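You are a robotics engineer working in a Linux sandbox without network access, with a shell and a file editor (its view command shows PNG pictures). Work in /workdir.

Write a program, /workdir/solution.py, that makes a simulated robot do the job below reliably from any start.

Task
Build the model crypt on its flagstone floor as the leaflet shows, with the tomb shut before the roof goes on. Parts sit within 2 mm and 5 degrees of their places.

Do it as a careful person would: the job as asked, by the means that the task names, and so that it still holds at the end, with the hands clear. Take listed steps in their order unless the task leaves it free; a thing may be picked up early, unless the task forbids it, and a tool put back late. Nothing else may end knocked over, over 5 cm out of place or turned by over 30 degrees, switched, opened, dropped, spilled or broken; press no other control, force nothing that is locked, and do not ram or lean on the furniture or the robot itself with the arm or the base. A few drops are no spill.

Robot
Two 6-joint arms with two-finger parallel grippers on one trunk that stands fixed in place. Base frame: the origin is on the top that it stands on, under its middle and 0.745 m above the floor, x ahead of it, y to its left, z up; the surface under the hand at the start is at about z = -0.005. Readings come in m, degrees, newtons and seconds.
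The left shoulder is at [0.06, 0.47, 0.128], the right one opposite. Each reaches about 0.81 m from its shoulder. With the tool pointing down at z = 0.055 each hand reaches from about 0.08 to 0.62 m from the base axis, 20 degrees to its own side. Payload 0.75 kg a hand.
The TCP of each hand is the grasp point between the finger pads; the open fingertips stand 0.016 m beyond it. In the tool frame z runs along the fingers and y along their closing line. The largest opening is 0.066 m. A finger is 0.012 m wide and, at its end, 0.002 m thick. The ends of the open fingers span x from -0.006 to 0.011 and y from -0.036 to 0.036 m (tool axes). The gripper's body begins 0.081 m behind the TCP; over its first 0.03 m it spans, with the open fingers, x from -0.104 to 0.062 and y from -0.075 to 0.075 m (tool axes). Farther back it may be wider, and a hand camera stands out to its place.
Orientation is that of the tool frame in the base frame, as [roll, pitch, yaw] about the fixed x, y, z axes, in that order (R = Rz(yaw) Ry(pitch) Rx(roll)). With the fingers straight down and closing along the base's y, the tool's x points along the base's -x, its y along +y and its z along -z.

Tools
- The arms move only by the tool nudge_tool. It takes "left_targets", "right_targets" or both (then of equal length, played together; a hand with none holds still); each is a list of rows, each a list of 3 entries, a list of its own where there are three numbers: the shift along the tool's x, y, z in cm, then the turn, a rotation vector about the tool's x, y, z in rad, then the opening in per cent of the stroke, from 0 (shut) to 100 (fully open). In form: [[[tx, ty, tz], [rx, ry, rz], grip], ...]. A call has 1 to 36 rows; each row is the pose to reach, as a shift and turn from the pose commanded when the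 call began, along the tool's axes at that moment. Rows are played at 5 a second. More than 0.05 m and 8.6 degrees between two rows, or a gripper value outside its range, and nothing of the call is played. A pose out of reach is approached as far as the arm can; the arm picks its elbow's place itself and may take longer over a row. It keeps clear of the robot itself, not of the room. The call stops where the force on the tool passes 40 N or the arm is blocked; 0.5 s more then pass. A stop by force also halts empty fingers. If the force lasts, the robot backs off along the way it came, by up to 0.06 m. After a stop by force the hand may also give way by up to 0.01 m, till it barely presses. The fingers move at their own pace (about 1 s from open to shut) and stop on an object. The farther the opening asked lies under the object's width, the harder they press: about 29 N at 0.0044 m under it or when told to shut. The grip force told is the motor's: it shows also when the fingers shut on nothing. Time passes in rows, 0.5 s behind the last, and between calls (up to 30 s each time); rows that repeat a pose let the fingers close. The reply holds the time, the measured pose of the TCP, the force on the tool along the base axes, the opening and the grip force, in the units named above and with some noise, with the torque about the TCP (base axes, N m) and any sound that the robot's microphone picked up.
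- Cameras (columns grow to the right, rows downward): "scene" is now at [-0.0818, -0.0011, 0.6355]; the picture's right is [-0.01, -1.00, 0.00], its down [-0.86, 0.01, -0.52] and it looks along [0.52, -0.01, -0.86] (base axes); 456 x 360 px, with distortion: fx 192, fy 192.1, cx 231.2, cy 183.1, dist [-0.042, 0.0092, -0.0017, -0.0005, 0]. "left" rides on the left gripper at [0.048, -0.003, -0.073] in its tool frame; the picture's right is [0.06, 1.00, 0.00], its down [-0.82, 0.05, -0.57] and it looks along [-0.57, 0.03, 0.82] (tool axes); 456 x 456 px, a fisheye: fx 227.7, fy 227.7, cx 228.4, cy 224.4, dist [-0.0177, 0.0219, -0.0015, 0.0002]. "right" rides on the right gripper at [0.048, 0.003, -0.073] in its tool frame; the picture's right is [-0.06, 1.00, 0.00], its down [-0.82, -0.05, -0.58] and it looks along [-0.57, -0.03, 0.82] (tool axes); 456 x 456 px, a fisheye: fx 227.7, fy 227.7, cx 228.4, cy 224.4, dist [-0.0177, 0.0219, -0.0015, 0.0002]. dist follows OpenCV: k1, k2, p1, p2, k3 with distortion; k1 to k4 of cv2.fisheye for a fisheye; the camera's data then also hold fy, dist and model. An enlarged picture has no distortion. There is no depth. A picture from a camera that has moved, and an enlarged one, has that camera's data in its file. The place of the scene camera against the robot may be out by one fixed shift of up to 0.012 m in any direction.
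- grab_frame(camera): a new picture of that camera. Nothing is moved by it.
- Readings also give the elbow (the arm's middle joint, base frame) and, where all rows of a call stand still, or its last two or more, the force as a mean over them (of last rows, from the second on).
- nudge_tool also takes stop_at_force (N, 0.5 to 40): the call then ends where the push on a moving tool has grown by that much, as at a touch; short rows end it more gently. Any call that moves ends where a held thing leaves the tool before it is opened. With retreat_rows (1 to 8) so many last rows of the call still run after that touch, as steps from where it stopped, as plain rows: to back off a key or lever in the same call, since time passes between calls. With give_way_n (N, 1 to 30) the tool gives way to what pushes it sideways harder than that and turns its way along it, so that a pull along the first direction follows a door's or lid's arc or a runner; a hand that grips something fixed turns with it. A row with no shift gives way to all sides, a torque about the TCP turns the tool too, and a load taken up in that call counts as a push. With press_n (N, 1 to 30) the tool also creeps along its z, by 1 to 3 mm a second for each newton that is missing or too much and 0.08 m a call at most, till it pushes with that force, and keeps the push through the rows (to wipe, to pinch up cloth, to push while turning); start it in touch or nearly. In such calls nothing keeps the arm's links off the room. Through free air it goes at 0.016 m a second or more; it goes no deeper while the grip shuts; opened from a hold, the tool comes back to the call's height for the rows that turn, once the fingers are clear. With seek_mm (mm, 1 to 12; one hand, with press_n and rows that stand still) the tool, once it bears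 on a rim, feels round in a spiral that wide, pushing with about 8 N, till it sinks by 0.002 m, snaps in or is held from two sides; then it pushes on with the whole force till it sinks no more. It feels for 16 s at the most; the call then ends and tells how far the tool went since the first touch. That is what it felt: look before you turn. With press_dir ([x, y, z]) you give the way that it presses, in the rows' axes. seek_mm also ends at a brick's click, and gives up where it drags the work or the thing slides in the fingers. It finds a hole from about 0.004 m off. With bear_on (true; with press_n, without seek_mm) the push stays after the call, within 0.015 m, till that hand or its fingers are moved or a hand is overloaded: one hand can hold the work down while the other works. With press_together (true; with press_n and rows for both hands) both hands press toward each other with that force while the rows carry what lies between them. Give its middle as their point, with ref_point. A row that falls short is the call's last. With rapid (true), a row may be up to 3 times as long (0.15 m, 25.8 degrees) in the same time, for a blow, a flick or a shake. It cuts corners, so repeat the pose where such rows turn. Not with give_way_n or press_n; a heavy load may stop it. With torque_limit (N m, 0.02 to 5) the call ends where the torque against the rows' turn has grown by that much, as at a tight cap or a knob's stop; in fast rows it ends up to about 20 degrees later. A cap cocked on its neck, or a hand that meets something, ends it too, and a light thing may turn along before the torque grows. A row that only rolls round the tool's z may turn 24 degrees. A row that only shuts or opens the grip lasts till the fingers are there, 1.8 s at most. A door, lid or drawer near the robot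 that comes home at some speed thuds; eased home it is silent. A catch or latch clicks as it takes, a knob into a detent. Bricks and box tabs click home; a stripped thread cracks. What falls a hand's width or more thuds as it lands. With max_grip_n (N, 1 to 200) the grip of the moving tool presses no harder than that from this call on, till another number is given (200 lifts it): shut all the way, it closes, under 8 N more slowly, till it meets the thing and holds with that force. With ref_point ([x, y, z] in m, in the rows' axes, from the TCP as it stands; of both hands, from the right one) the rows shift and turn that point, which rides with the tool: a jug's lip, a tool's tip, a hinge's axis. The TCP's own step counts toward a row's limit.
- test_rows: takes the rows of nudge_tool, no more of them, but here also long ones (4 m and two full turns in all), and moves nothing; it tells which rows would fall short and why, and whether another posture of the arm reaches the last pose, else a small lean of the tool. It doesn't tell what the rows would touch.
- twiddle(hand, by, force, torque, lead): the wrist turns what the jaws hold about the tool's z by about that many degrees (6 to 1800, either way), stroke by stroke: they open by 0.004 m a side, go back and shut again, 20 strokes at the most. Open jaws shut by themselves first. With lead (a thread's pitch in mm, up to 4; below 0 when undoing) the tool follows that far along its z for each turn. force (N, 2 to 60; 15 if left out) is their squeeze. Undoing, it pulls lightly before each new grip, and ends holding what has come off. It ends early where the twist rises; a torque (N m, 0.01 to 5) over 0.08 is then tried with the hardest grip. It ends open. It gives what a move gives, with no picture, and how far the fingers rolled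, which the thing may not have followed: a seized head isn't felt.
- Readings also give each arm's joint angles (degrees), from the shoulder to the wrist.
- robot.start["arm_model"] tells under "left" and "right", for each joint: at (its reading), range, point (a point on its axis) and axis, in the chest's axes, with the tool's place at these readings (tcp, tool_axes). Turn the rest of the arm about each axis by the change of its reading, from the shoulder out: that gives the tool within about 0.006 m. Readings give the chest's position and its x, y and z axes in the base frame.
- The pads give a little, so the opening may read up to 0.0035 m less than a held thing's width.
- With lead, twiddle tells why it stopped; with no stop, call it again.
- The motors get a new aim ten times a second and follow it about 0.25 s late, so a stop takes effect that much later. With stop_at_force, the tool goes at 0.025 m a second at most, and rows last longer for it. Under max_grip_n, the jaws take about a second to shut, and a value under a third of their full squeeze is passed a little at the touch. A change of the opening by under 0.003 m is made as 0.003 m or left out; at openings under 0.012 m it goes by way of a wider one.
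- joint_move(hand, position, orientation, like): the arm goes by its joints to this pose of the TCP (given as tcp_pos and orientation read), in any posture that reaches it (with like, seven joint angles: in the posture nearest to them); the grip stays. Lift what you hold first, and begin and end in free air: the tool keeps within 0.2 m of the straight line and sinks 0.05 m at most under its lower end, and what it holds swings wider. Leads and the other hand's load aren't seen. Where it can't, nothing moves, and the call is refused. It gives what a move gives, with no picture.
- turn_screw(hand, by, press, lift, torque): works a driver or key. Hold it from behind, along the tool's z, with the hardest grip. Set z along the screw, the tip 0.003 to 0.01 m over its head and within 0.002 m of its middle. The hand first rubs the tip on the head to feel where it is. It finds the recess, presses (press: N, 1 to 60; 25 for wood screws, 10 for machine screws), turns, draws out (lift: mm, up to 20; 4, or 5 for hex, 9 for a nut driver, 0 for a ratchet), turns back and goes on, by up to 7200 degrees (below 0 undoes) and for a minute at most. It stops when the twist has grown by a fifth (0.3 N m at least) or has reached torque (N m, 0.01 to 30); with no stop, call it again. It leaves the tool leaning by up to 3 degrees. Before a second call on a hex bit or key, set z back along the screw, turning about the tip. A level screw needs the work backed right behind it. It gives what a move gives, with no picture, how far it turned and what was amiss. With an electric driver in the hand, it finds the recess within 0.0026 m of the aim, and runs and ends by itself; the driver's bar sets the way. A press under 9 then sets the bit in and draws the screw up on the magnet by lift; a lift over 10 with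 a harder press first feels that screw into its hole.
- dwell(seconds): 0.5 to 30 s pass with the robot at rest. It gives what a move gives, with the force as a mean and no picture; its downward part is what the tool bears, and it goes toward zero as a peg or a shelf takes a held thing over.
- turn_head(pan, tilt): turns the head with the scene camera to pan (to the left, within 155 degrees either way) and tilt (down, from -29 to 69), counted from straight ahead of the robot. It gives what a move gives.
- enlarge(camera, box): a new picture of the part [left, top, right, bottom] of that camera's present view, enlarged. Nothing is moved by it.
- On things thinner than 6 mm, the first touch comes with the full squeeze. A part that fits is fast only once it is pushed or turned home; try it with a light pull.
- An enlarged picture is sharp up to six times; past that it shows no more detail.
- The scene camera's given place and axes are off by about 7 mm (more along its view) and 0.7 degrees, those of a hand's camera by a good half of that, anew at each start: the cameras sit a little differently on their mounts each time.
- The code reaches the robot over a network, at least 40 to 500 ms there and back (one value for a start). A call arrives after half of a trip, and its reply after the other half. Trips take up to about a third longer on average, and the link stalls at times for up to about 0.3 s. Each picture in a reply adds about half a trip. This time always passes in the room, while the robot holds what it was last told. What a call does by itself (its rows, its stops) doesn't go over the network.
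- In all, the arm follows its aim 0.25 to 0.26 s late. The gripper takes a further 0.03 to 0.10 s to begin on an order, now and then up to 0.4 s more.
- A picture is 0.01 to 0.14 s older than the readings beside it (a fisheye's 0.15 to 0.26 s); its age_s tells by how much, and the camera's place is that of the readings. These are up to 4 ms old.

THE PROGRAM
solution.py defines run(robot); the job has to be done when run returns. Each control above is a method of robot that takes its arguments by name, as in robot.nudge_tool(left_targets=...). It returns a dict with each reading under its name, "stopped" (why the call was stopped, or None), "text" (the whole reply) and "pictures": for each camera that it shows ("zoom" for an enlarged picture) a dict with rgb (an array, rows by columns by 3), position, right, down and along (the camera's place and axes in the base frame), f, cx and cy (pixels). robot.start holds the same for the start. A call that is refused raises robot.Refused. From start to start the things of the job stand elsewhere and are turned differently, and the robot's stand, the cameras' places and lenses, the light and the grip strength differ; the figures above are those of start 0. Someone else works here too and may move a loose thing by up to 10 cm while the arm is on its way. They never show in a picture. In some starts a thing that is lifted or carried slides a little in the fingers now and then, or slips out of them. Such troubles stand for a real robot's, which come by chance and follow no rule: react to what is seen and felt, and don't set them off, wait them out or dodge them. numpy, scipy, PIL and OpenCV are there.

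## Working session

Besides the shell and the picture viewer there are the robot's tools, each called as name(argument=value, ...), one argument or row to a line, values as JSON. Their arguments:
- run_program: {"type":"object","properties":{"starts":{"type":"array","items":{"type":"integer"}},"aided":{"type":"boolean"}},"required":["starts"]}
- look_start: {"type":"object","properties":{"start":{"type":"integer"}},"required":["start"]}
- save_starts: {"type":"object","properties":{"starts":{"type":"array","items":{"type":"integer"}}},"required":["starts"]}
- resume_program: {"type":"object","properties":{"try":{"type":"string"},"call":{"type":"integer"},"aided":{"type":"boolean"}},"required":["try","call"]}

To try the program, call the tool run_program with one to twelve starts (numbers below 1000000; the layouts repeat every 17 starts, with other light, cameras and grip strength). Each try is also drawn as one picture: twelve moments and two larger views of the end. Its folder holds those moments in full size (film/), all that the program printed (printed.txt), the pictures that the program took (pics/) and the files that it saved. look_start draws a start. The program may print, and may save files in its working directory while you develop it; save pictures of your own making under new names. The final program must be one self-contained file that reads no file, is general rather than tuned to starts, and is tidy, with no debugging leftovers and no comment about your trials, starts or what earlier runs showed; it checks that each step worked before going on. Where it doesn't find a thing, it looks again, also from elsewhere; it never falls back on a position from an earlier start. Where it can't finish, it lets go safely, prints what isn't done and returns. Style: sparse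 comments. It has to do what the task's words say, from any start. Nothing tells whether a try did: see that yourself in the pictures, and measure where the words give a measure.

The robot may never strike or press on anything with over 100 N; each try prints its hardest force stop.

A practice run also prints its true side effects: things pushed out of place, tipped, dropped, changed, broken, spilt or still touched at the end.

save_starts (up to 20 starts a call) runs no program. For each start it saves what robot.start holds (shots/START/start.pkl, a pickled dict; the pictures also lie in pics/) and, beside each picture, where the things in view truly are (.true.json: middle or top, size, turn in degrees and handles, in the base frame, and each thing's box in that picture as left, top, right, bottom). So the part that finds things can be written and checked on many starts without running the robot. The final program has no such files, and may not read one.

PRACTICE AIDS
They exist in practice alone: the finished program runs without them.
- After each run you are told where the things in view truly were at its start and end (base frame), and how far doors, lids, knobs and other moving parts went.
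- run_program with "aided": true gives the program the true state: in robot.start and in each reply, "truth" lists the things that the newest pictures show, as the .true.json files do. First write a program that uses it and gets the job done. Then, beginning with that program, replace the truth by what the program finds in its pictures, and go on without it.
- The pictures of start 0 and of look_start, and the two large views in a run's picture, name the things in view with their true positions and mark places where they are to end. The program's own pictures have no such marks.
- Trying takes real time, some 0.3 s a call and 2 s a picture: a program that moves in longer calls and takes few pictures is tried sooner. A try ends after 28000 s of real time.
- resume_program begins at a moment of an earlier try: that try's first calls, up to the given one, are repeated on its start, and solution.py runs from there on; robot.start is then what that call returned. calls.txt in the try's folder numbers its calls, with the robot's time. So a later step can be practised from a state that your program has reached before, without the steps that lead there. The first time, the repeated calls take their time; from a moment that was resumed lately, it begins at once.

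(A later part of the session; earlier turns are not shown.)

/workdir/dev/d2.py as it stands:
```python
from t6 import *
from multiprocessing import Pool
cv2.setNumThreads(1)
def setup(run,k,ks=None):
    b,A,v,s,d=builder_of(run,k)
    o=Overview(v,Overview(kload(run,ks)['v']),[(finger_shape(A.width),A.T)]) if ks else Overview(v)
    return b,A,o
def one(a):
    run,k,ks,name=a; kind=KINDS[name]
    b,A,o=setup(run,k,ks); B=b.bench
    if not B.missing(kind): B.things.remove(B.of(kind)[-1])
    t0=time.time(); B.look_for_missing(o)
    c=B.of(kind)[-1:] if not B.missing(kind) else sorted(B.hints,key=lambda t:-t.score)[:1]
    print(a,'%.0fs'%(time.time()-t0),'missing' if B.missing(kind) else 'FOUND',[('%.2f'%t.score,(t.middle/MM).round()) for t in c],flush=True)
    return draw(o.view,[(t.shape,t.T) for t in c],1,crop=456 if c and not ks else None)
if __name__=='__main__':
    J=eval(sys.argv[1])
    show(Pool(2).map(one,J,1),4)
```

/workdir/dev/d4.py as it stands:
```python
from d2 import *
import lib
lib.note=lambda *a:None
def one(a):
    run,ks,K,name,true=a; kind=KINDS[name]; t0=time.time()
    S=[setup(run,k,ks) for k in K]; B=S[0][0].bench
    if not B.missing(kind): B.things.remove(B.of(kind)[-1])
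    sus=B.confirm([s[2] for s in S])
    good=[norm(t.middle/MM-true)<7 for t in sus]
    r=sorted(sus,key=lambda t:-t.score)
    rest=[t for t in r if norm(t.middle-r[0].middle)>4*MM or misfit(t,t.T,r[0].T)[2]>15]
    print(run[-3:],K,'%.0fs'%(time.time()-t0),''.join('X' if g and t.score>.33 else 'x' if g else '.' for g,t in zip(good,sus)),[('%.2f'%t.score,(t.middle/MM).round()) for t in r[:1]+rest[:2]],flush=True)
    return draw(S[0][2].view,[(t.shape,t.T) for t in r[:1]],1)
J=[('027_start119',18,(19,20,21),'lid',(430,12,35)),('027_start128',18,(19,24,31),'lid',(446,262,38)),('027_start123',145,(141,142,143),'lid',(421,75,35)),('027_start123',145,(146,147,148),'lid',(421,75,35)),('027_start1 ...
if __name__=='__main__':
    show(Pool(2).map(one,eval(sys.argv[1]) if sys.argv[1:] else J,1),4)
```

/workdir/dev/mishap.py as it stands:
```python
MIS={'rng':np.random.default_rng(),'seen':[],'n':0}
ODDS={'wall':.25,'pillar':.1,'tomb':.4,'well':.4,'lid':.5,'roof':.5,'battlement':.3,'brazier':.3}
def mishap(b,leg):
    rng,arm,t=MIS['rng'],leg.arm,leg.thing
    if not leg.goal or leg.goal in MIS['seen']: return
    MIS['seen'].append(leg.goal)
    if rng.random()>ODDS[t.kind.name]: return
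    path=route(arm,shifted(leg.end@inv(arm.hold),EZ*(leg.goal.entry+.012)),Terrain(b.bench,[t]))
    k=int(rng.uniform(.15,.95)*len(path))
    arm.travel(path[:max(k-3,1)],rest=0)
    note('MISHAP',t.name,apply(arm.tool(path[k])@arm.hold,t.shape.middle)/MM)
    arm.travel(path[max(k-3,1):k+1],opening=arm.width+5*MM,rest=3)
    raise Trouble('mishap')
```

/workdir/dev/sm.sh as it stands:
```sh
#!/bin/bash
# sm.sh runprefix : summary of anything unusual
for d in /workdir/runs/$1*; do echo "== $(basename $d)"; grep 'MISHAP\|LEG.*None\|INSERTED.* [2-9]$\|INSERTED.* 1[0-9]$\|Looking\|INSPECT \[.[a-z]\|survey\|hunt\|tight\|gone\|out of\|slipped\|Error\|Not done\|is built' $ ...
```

```bash
cd /workdir/dev && (time timeout 560 python3 d1.py 102 104 107 20 31 118) 2>&1 | cut -c1-130; time timeout 550 python3 d4.py "$(cat J.txt)"
```

```text
102 25 t 1 19 0 0 lea0 pil71 wal59 roo63 wal50 bat52 tom56 lid62 wel60 bra56 pil51 | [] [4.  2.8 1.3] dpwbwp [array([ 189., -176.,
104 25 t 1 24 0 0 lea0 pil73 wal63 roo63 wal48 bat50 tom60 lid57 wel64 bra57 pil43 | [] [2.7 1.6 1.2] dpwbwp [array([ 189., -174.,
107 25 t 1 22 0 0 lea0 pil68 wal60 roo61 wal45 bat56 tom57 lid62 wel61 bra41 pil51 | [] [3.4 2.8 1.2] dpwbwp [array([ 189., -170.,
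118 25 t 1 21 0 0 lea0 pil66 wal57 roo61 wal43 bat54 tom57 lid60 wel62 bra52 pil50 | [] [3.4 3.7 2. ] dpwbwp [array([ 189., -180.,
31 25 t 1 19 0 0 lea0 pil79 wal61 roo66 wal47 bat51 tom58 lid64 wel65 bra60 pil52 | [] [2.2 1.9 1.3] dpwbwp [array([ 189., -178., 
20 25 t 1 26 0 0 lea0 pil74 wal59 roo58 wal46 bat42 tom60 lid58 wel66 bra53 pil49 | [] [3.  3.8 1.5] dpwbwp [array([ 189., -180., 

real	1m11.310s
user	2m15.179s
sys	0m1.575s
123 (5, 6, 7) 30s .x.x.......................... [('0.31', array([420.,  71.,  41.])), ('0.29', array([420.,  69.,  48.])), ('0.28', array([424.,  68.,  48.]))]
123 (2, 3, 4) 31s .Xxx...x.............x........ [('0.38', array([422.,  77.,  36.])), ('0.28', array([421.,  73.,  35.])), ('0.18', array([414.,  62.,  63.]))]
119 (2, 3, 4) 24s XXX.......X.x.......XXXxxx.... [('0.56', array([425.,   8.,  31.])), ('0.22', array([425.,   9.,  39.])), ('0.19', array([425.,   8.,  39.]))]
119 (5, 6, 7) 26s XXx.......XX.....x..XXX.x..... [('0.56', array([425.,   8.,  30.])), ('0.36', array([425.,  10.,  34.])), ('0.21', array([425.,   7.,  38.]))]
128 (2, 3, 4) 25s XXXXx.X...XX.Xxx.............. [('0.48', array([439., 267.,  35.])), ('0.33', array([441., 267.,  32.])), ('0.30', array([440., 268.,  40.]))]
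128 (5, 6, 7) 24s XXXxx.....XXxXxX.x.x.......... [('0.49', array([439., 268.,  35.])), ('0.33', array([441., 267.,  31.])), ('0.31', array([440., 268.,  34.]))]
124 (101, 102, 103) 32s .......X..XX.......xXXXXX..... [('0.56', array([417., -42.,  40.])), ('0.46', array([422., -49.,  38.])), ('0.46', array([422., -49.,  38.]))]
120 (78, 79, 80) 34s XX.X...x.xXXXXXXX...XX..x..... [('0.52', array([451.,  13.,  51.])), ('0.41', array([451.,  14.,  51.])), ('0.41', array([451.,  14.,  51.]))]
real	1m55.947s
user	3m15.411s
sys	0m26.637s
```

```bash
cd /workdir/dev && (time timeout 330 python3 d1.py) 2>&1 | cut -c1-115; (time timeout 240 python3 p1.py) 2>&1 | grep -v tight | cut -c1-200
```

```text
102 25 t 1 20 0 0 lea0 pil71 wal59 roo63 wal50 bat52 tom56 lid62 wel60 bra56 pil51 | [] [4.  2.8 1.3] dpwbwp [array
103 25 t 1 23 0 0 lea0 pil67 wal55 roo60 wal45 bat52 tom59 lid59 wel64 bra50 pil52 | [] [3.  2.7 0.9] dpwbwp [array
105 25 t 1 23 0 0 lea0 pil74 wal64 roo63 wal45 bat48 tom60 lid62 wel66 bra57 pil55 | [] [3.1 3.9 1.4] dpwbwp [array
104 24 t 1 28 0 0 lea0 pil73 wal60 roo63 wal48 bat50 tom60 lid56 wel64 bra56 pil-1 | [] [19.6 18.9 25. ] dpwbwp [ar
106 25 t 1 20 0 0 lea0 pil79 wal49 roo65 wal48 bat54 tom57 lid61 wel61 bra60 pil56 | [] [2.7 1.7 1.4] dpwbwp [array
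107 25 t 1 23 0 0 lea0 pil68 wal60 roo61 wal45 bat56 tom57 lid62 wel61 bra41 pil51 | [] [3.4 2.8 1.2] dpwbwp [array
108 25 t 1 20 0 0 lea0 pil74 wal63 roo63 wal44 bat56 tom60 lid60 wel60 bra51 pil50 | [] [3.3 1.8 1.3] dpwbwp [array
109 25 t 1 23 0 0 lea0 pil80 wal66 roo65 wal49 bat51 tom61 lid63 wel70 bra49 pil52 | [] [1.5 2.7 1.7] dpwbwp [array
110 25 t 1 22 0 0 lea0 pil69 wal62 roo61 wal45 bat50 tom61 lid61 wel59 bra55 pil53 | [] [3.6 2.8 1.5] dpwbwp [array
111 25 t 1 20 0 0 lea0 pil59 wal59 roo62 wal47 bat56 tom57 lid58 wel64 bra53 pil55 | [] [3.2 1.8 0.9] dpwbwp [array
112 25 t 1 22 0 0 lea0 pil80 wal55 roo65 wal50 bat61 tom60 lid65 wel63 bra61 pil56 | [] [2.2 2.6 1.2] dpwbwp [array
113 25 t 1 20 0 0 lea0 pil72 wal65 roo66 wal49 bat57 tom56 lid63 wel68 bra60 pil57 | [] [3.4 2.4 1.3] dpwbwp [array
114 25 t 1 19 0 0 lea0 pil69 wal59 roo60 wal45 bat51 tom55 lid56 wel65 bra59 pil55 | [] [1.5 1.  1. ] dpwbwp [array
115 23 t 1 26 0 0 lea0 pil55 wal60 roo64 wal44 bat40 tom55 lid63 wel64 bra-1 pil53 | [] [6.3 2.2 5. ] dpwbwp [array
116 25 t 1 19 0 0 lea0 pil79 wal59 roo66 wal46 bat51 tom58 lid63 wel64 bra61 pil51 | [] [2.4 2.7 1.3] dpwbwp [array
117 24 t 1 23 0 0 lea0 pil79 wal59 roo65 wal46 bat42 tom59 lid62 wel71 bra-1 pil56 | [] [4.3 1.8 1.4] dpwbwp [array
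118 25 t 1 19 0 0 lea0 pil66 wal57 roo61 wal43 bat54 tom57 lid60 wel61 bra52 pil51 | [] [3.4 3.7 2. ] dpwbwp [array
20 25 t 1 27 0 0 lea0 pil74 wal59 roo58 wal46 bat42 tom60 lid58 wel66 bra53 pil49 | [] [3.  3.8 1.5] dpwbwp [array(
21 25 t 1 24 0 0 lea0 pil78 wal55 roo64 wal50 bat54 tom58 lid60 wel62 bra56 pil57 | [] [2.8 1.8 1.4] dpwbwp [array(
27 25 t 1 23 0 0 lea0 pil78 wal53 roo62 wal46 bat56 tom56 lid62 wel60 bra59 pil54 | [] [2.1 2.8 1.6] dpwbwp [array(
30 25 t 1 22 0 0 lea0 pil55 wal57 roo62 wal47 bat49 tom57 lid58 wel62 bra44 pil52 | [] [6.3 2.2 5.1] dpwbwp [array(
31 25 t 1 20 0 0 lea0 pil79 wal51 roo66 wal47 bat50 tom58 lid64 wel65 bra60 pil52 | [] [2.2 1.9 1.4] dpwbwp [array(

real	4m25.560s
user	8m23.344s
sys	0m4.253s
102 0 8s 20 Lba:1.9(28/30 t01) Ldo:2.2(42/40 t00)
103 1 10s 20 Rwi:2.3(39/40 t00)
104 2 7s 20 FAIL pillar Lwi:1.6(31/30 t10)
105 3 10s 21 Rpi>>3.6(13/10 t00)
106 4 9s 20 Lpi:1.7(32/60 t00) Lpi:1.7(21/70 t00) Rba:1.8(49/50 t01)
107 5 11s 21 Rbr>>6.6(29/30 t00)
108 6 10s 20 Rpi:2.5(21/70 t10)
109 7 10s 20 Lpi:2.3(32/60 t00) Lpi:2.3(32/60 t00)
111 9 9s 20 Rba:1.8(30/30 t00)
110 8 16s 22 Lpi>>6.9(19/20 t20) Rwi>>2.8(13/10 t00) Rba:1.6(40/40 t01)
113 11 9s 20 
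112 10 12s 20 Rpi:2.6(21/70 t10) Lpi:4.2(40/50 t10) Lpi:1.5(41/50 t10) Rdo:2.6(32/30 t00)
114 12 15s 23 Lpi>>3.3(1/0 t00) Rpl:1.8(29/30 t01) Rwi>>3.4(13/10 t00) Rro:2.8(50/50 t10) Rba>>3.1(1/0 t00)
115 13 20s 22 Lpi>>6.5(9/10 t20) Lpl>>2.7(11/10 t00) Lba>>2.6(11/10 t00) Rba:2.1(27/30 t10) FAIL brazier
116 14 17s 23 Lpi>>3.6(32/30 t00) Rpi:2.3(31/60 t10) Lpi>>3.2(8/10 t00) Lpi:1.6(31/60 t00) Lwi:3.1(39/40 t10) Rba>>3.2(19/20 t00)
117 15 12s 21 Lpl>>2.8(7/0 t00) Rba:2.7(42/40 t00) FAIL brazier
118 16 7s 20 Lpl:1.8(33/30 t10)
30 13 21s 23 Lpi>>6.5(8/10 t20) Lpl>>2.8(14/10 t00) Lba>>2.6(10/10 t00)

real	1m55.341s
user	3m30.646s
sys	0m2.560s
```

```bash
cd /workdir && cat src/*.py dev/mishap.py > solution.py && python3 -c "import solution"
```

```text
(no output)
```

run_program(
  starts=[126,127,129,133],
)

```text
start 126: the program ran to its end; ended at 2083 s after 922 calls; force stops 0; side effects: none; picture: runs/039_start126/film.png
truly, at the start (base frame, m): crypt floor middle [0.308, -0.03, 0.013], turned 170.0 degrees; crypt pillar middle [0.151, 0.105, 0.032], turned 146.0 degrees; crypt pillar middle [0.118, 0.21, 0.006], turned 4.0 degrees; crypt pillar middle [0.175, 0.153, 0.041], turned -43.0 degrees; crypt pillar middle [0.11, 0.247, 0.006], turned -117.0 degrees; crypt pillar middle [0.108, 0.019, 0.006], turned -118.0 degrees; crypt pillar middle [0.226, 0.105, 0.041], turned -115.0 degrees; plain wall middle [0.445, 0.245, 0.038], turned -91.0 degrees; window wall middle [0.306, -0.182, 0.038], turned -91.0 degrees; window wall middle [0.395, 0.246, 0.038], turned -91.0 degrees; plain wall middle [0.257, -0.181, 0.038], turned -91.0 degrees; barred wall middle [0.345, 0.247, 0.038], turned -91.0 degrees; door wall middle [0.207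, -0.18, 0.038], turned -91.0 degrees; stone tomb middle [0.316, 0.411, 0.015], turned 152.0 degrees; tomb lid middle [0.449, 0.44, 0.015], turned -42.0 degrees; stone well middle [0.071, 0.325, 0.007], turned 159.0 degrees
truly, at the end (base frame, m): crypt floor middle [0.309, -0.03, 0.013], turned 170.0 degrees; crypt pillar middle [0.236, 0.018, 0.049], turned 172.0 degrees; crypt pillar middle [0.38, -0.088, 0.049], turned 81.0 degrees; crypt pillar middle [0.315, 0.004, 0.049], turned -9.0 degrees; crypt pillar middle [0.301, -0.075, 0.049], turned -9.0 degrees; crypt pillar middle [0.222, -0.061, 0.049], turned -10.0 degrees; crypt pillar middle [0.393, -0.009, 0.049], turned -100.0 degrees; plain wall middle [0.229, -0.022, 0.048], turned -99.0 degrees; window wall middle [0.262, -0.068, 0.048], turned 170.0 degrees; window wall middle [0.386, -0.049, 0.048], turned -100.0 degrees; plain wall middle [0.34, -0.081, 0.048], turned 170.0 degrees; barred wall middle [0.354, -0.003, 0.048], turned -10.0 degrees; door wall middle [0.275, 0.011, 0.048], turned 170.0 degrees; stone tomb middle [0.347, -0.042, 0.027], turned -10.0 degrees; tomb lid middle [0.347, -0.042, 0.041], turned 170.0 degrees; stone well middle [0.269, -0.029, 0.028], turned -85.0 degrees
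07
2077   seated pillar 0.43 0.51 0.26 [0.4 0.1 1.7] -0.29
2077   seated battlement 0.53 0.53 0.87 [0.6 0.3 1.1] -0.27
2077   seated battlement 0.54 0.54 0.97 [0.4 0.3 0.3] 0.33
2077   seated pillar 0.00 0.00 0.00 [0.0 0.0 0.0] 0.00
2077   seated pillar 0.26 0.26 0.28 [0.4 0.0 0.2] -0.05
2077   seated window wall 0.00 0.00 0.00 [0.0 0.0 0.0] 0.00
2077   seated roof 0.52 0.52 0.79 [0.2 0.1 0.6] 0.41
2077   seated brazier 0.72 0.72 0.83 [0.2 0.2 0.0] 0.22
2077 INSPECT [] k275
The crypt is built.

start 127: the program ran to its end; ended at 2140 s after 1322 calls; force stops 9, the hardest at 121 N; side effects: crypt roof is still touched; picture: runs/039_start127/film.png
truly, at the start (base frame, m): crypt floor middle [0.341, 0.056, 0.017], turned -86.0 degrees; crypt pillar middle [0.171, 0.318, 0.035], turned 116.0 degrees; crypt pillar middle [0.209, 0.093, 0.044], turned 87.0 degrees; crypt pillar middle [0.23, 0.231, 0.051], turned -86.0 degrees; crypt pillar middle [0.25, 0.157, 0.019], turned -170.0 degrees; crypt pillar middle [0.146, 0.201, 0.01], turned 90.0 degrees; crypt pillar middle [0.177, 0.158, 0.035], turned 70.0 degrees; plain wall middle [0.464, 0.281, 0.042], turned -86.0 degrees; window wall middle [0.367, -0.158, 0.042], turned -86.0 degrees; window wall middle [0.414, 0.277, 0.042], turned -86.0 degrees; plain wall middle [0.317, -0.162, 0.042], turned -86.0 degrees; barred wall middle [0.364, 0.273, 0.042], turned -86.0 degrees; door wall middle [0.267, -0.166, 0.042], turned -86.0 degrees; stone tomb middle [0.301, 0.412, 0.019], turned -55.0 degrees; tomb lid middle [0.44, 0.415, 0.018], turned -156.0 degrees; stone well middle [0.183, 0.448, 0.02], turned -3.0 degrees
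truly, at the end (base frame, m): crypt floor middle [0.341, 0.056, 0.017], turned -86.0 degrees; crypt pillar middle [0.38, 0.139, 0.052], turned 94.0 degrees; crypt pillar middle [0.312, -0.027, 0.052], turned -86.0 degrees; crypt pillar middle [0.3, 0.133, 0.052], turned -86.0 degrees; crypt pillar middle [0.386, 0.059, 0.052], turned 5.0 degrees; crypt pillar middle [0.392, -0.021, 0.052], turned -88.0 degrees; crypt pillar middle [0.306, 0.053, 0.052], turned 94.0 degrees; plain wall middle [0.383, 0.099, 0.052], turned -85.0 degrees; window wall middle [0.34, 0.136, 0.052], turned 4.0 degrees; window wall middle [0.389, 0.019, 0.052], turned -85.0 degrees; plain wall middle [0.351, -0.024, 0.052], turned -176.0 degrees; barred wall middle [0.303, 0.093, 0.052], turned -86.0 degrees; door wall middle [0.309, 0.013, 0.052], turned 95.0 degrees; stone tomb middle [0.343, 0.096, 0.031], turned -86.0 degrees; tomb lid middle [0.342, 0.096, 0.044], turned -86.0 degrees; stone well middle [0.349, 0.017, 0.032], turned -160.0 degrees
m stopped: stopped in row 3 (right hand): the force on the tool passed its limit at 121 N (the readings are from after the stop); the commanded pose is now the measured one
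2111 recheck floor 0.53 [-0.1 -0.0 0.2 -0.1 0.1 0.0]
2111 survey k262 {} []
Looking again: the arm stopped: stopped in row 3 (right hand): the force on the tool passed its limit at 80 N (the readings are from after the stop); the commanded pose is now the measured one
Not done: roof, battlement, battlement, brazier, brazier

start 129: the program ran to its end; ended at 2770 s after 846 calls; force stops 0; side effects: none; picture: runs/039_start129/film.png
truly, at the start (base frame, m): crypt floor middle [0.373, 0.018, 0.015], turned 170.0 degrees; crypt pillar middle [0.142, 0.128, 0.008], turned -172.0 degrees; crypt pillar middle [0.197, -0.06, 0.042], turned 163.0 degrees; crypt pillar middle [0.202, -0.004, 0.042], turned 129.0 degrees; crypt pillar middle [0.115, 0.076, 0.008], turned 3.0 degrees; crypt pillar middle [0.121, 0.206, 0.008], turned -82.0 degrees; crypt pillar middle [0.136, 0.177, 0.008], turned 174.0 degrees; plain wall middle [0.455, 0.194, 0.04], turned -89.0 degrees; window wall middle [0.332, -0.238, 0.04], turned -89.0 degrees; window wall middle [0.405, 0.193, 0.04], turned -89.0 degrees; plain wall middle [0.282, -0.239, 0.04], turned -89.0 degrees; barred wall middle [0.355, 0.192, 0.04], turned -89.0 degrees; door wall middle [0.232, -0.24, 0.04], turned -89.0 degrees; stone tomb middle [0.312, 0.326, 0.017], turned -89.0 degrees; tomb lid middle [0.426, 0.32, 0.016], turned -143.0 degrees; stone well middle [0.05, 0.274, 0.009], turned -98.0 degrees
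truly, at the end (base frame, m): crypt floor middle [0.373, 0.018, 0.015], turned 170.0 degrees; crypt pillar middle [0.3, 0.066, 0.05], turned -10.0 degrees; crypt pillar middle [0.366, -0.026, 0.05], turned 171.0 degrees; crypt pillar middle [0.287, -0.013, 0.05], turned 170.0 degrees; crypt pillar middle [0.445, -0.04, 0.05], turned -100.0 degrees; crypt pillar middle [0.458, 0.039, 0.05], turned 80.0 degrees; crypt pillar middle [0.379, 0.053, 0.05], turned -11.0 degrees; plain wall middle [0.405, -0.033, 0.05], turned 170.0 degrees; window wall middle [0.451, 0.0, 0.05], turned 80.0 degrees; window wall middle [0.327, -0.02, 0.05], turned -9.0 degrees; plain wall middle [0.294, 0.027, 0.05], turned -99.0 degrees; barred wall middle [0.366, 0.128, 0.024], turned 78.0 degrees; door wall middle [0.226, -0.287, 0.025], turned -81.0 degrees; stone tomb middle [0.412, 0.006, 0.029], turned -9.0 degrees; tomb lid middle [0.412, 0.006, 0.042], turned -9.0 degrees; stone well middle [0.333, 0.02, 0.03], turned -10.0 degrees
2759 glance [480.0 380.0 4.0] k246
Traceback (most recent call last):
  File "solution.py", line 2474, in run
    try: _run(robot)  #dev
         ~~~~^^^^^^^
  File "solution.py", line 2431, in run
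    builder.build()
    ~~~~~~~~~~~~~^^
  File "solution.py", line 2407, in build
    checkpoint(self)  #dev
    ~~~~~~~~~~^^^^^^
  File "solution.py", line 2454, in checkpoint
    assert clock() - b.robot.start["clock"] < 2300  #dev
           ^^^^^^^^^^^^^^^^^^^^^^^^^^^^^^^^^^^^^^^
AssertionError

start 133: the program ran to its end; ended at 1702 s after 1020 calls; force stops 0; side effects: none; picture: runs/039_start133/film.png
truly, at the start (base frame, m): crypt floor middle [0.427, 0.025, 0.015], turned -174.0 degrees; crypt pillar middle [0.151, 0.138, 0.008], turned -23.0 degrees; crypt pillar middle [0.223, 0.002, 0.017], turned -154.0 degrees; crypt pillar middle [0.351, 0.251, 0.03], turned 0.0 degrees; crypt pillar middle [0.227, 0.038, 0.043], turned 73.0 degrees; crypt pillar middle [0.291, -0.006, 0.017], turned -170.0 degrees; crypt pillar middle [0.284, 0.098, 0.017], turned 43.0 degrees; plain wall middle [0.479, 0.206, 0.04], turned -90.0 degrees; window wall middle [0.35, -0.224, 0.04], turned -90.0 degrees; window wall middle [0.429, 0.206, 0.04], turned -90.0 degrees; plain wall middle [0.3, -0.224, 0.04], turned -90.0 degrees; barred wall middle [0.379, 0.206, 0.04], turned -90.0 degrees; door wall middle [0.25, -0.224, 0.04], turned -90.0 degrees; stone tomb middle [0.326, 0.366, 0.017], turned 70.0 degrees; tomb lid middle [0.45, 0.359, 0.017], turned 138.0 degrees; stone well middle [0.127, 0.306, 0.009], turned -144.0 degrees
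truly, at the end (base frame, m): crypt floor middle [0.427, 0.025, 0.015], turned -174.0 degrees; crypt pillar middle [0.512, -0.01, 0.051], turned 96.0 degrees; crypt pillar middle [0.432, -0.019, 0.051], turned 6.0 degrees; crypt pillar middle [0.503, 0.069, 0.051], turned 7.0 degrees; crypt pillar middle [0.344, 0.051, 0.051], turned 7.0 degrees; crypt pillar middle [0.423, 0.06, 0.051], turned -84.0 degrees; crypt pillar middle [0.352, -0.028, 0.051], turned -174.0 degrees; plain wall middle [0.348, 0.011, 0.05], turned -84.0 degrees; window wall middle [0.392, -0.024, 0.05], turned 6.0 degrees; plain wall middle [0.471, -0.015, 0.05], turned -174.0 degrees; barred wall middle [0.463, 0.064, 0.05], turned -174.0 degrees; door wall middle [0.384, 0.056, 0.05], turned -174.0 degrees; stone tomb middle [0.468, 0.024, 0.029], turned 6.0 degrees; tomb lid middle [0.468, 0.024, 0.043], turned 6.0 degrees; stone well middle [0.389, 0.015, 0.03], turned -24.0 degrees; crypt roof middle [0.468, 0.025, 0.097], turned -174.0 degrees
.09
1695   seated battlement 0.48 0.48 0.87 [0.7 0.3 0.3] -0.28
1695   seated pillar 0.32 0.32 0.43 [0.1 0.1 1.0] -0.07
1695   seated tomb 0.00 0.00 0.00 [0.0 0.0 0.0] 0.00
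1695   seated lid 0.00 0.00 0.00 [0.0 0.0 0.0] 0.00
1695   seated window wall 0.00 0.00 0.00 [0.0 0.0 0.0] 0.00
1695   seated door wall 0.47 0.47 0.85 [0.3 0.1 0.7] 0.06
1695   seated battlement 0.51 0.51 0.69 [0.9 0.2 0.5] 0.26
1695   seated brazier 0.72 0.72 1.00 [0.6 0.3 0.0] 0.34
1695 INSPECT [] k219
The crypt is built.
```

```bash
cd /workdir/dev; ./sm.sh 039_start127; ./sm.sh 039_start129
```

```text
== 039_start127
13 survey k1 {} []
274 LEG left pillar to None 6.32 [39.6 40.0]
285 LEG left pillar to None 6.81 [19.6 20.0]
412 MISHAP pillar [295.0 -4.6 85.4]
Looking again: mishap
The pillar slipped out.
424 survey k58 {} []
587 LEG right window wall to None 2.64 [9.6 10.0]
638 MISHAP window wall [342.4 123.7 135.9]
Looking again: mishap
The window wall slipped out.
647 survey k101 {} []
659 LEG left window wall to None 7.36 [21.8 30.0]
Looking again: the window wall is not where it was
680 gone window wall 0.57 1.00
680 survey k104 {} []
718 LEG left window wall to None 10.32 [31.4 60.0]
798 route is tight 43.25 22
883 MISHAP door wall [319.8 -14.6 143.2]
Looking again: mishap
The door wall slipped out.
892 survey k131 {'wall': 1} []
969 LEG right door wall to None 10.07 [30.0 60.0]
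982 route is tight 24.00 4
1056 INSPECT ['pillar'] k149
1072 MISHAP roof [424.9 4.5 132.1]
Looking again: mishap
The roof slipped out.
1081 survey k152 {} []
Looking again: no way is found to the roof
1104 gone roof 0.53 1.00
1104 survey k154 {} []
Looking again: the roof is not where it was
1324 gone roof 0.54 1.00
1324 survey k174 {'roof': 1} []
Looking again: the roof is not where it was
1398 gone roof 0.53 1.00
1398 survey k180 {'roof': 1} []
Looking again: the roof is not where it was
1579 gone roof 0.54 1.00
1579 survey k186 {'roof': 1} []
Looking again: the roof is not where it was
1661 gone roof 0.54 1.00
1661 survey k192 {'roof': 1} []
Looking again: the roof does not go in
1928 survey k256 {} []
Looking again: the arm stopped: stopped in row 3 (right hand): the force on the tool passed its limit at 82 N (the readings are from after the stop); 
1959 survey k257 {} []
Looking again: the arm stopped: stopped in row 3 (right hand): the force on the tool passed its limit at 72 N (the readings are from after the stop); 
1989 survey k258 {} []
Looking again: the arm stopped: stopped in row 3 (right hand): the force on the tool passed its limit at 84 N (the readings are from after the stop); 
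2020 survey k259 {} []
Looking again: the arm stopped: stopped in row 3 (right hand): the force on the tool passed its limit at 66 N (the readings are from after the stop); 
2050 survey k260 {} []
Looking again: the arm stopped: stopped in row 3 (right hand): the force on the tool passed its limit at 88 N (the readings are from after the stop); 
2081 survey k261 {} []
Looking again: the arm stopped: stopped in row 3 (right hand): the force on the tool passed its limit at 121 N (the readings are from after the stop);
2111 survey k262 {} []
Looking again: the arm stopped: stopped in row 3 (right hand): the force on the tool passed its limit at 80 N (the readings are from after the stop); 
Not done: roof, battlement, battlement, brazier, brazier
== 039_start129
14 survey k1 {} []
132 MISHAP tomb [427.0 34.1 92.3]
Looking again: mishap
The tomb slipped out.
144 survey k3 {} []
228 MISHAP well [94.4 254.5 82.2]
Looking again: mishap
The well slipped out.
240 survey k13 {} []
Looking again: the well is not where it was
267 gone well 0.04 1.00
267 survey k16 {} []
448 LEG right pillar to None 3.46 [9.4 10.0]
671 MISHAP plain wall [339.1 -184.6 154.4]
Looking again: mishap
The plain wall slipped out.
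679 gone window wall 0.21 0.86
679 survey k79 {'wall': 1} []
854 LEG right window wall to None 9.72 [41.3 40.0]
868 LEG right window wall to None 11.15 [61.8 60.0]
964 LEG right plain wall to None 9.78 [47.3 50.0]
Looking again: the plain wall is not where it was
986 gone door wall 0.14 0.87
986 gone wall rack 0.22 0.83
986 gone battlement 0.13 1.00
986 gone plain wall 0.06 1.00
986 survey k121 {'wall': 1, 'wall rack': 1} []
1894 LEG left plain wall to None 9.00 [39.9 50.0]
1932 LEG right plain wall to None 14.59 [0.2 0.0]
1969 LEG left plain wall to None 8.31 [40.0 50.0]
1987 LEG right plain wall to None 10.34 [19.9 70.0]
2114 MISHAP barred wall [424.5 86.5 143.9]
Looking again: mishap
The barred wall slipped out.
2122 gone battlement 0.31 1.00
2122 survey k202 {'wall': 2, 'wall rack': 1} []
AssertionError
```

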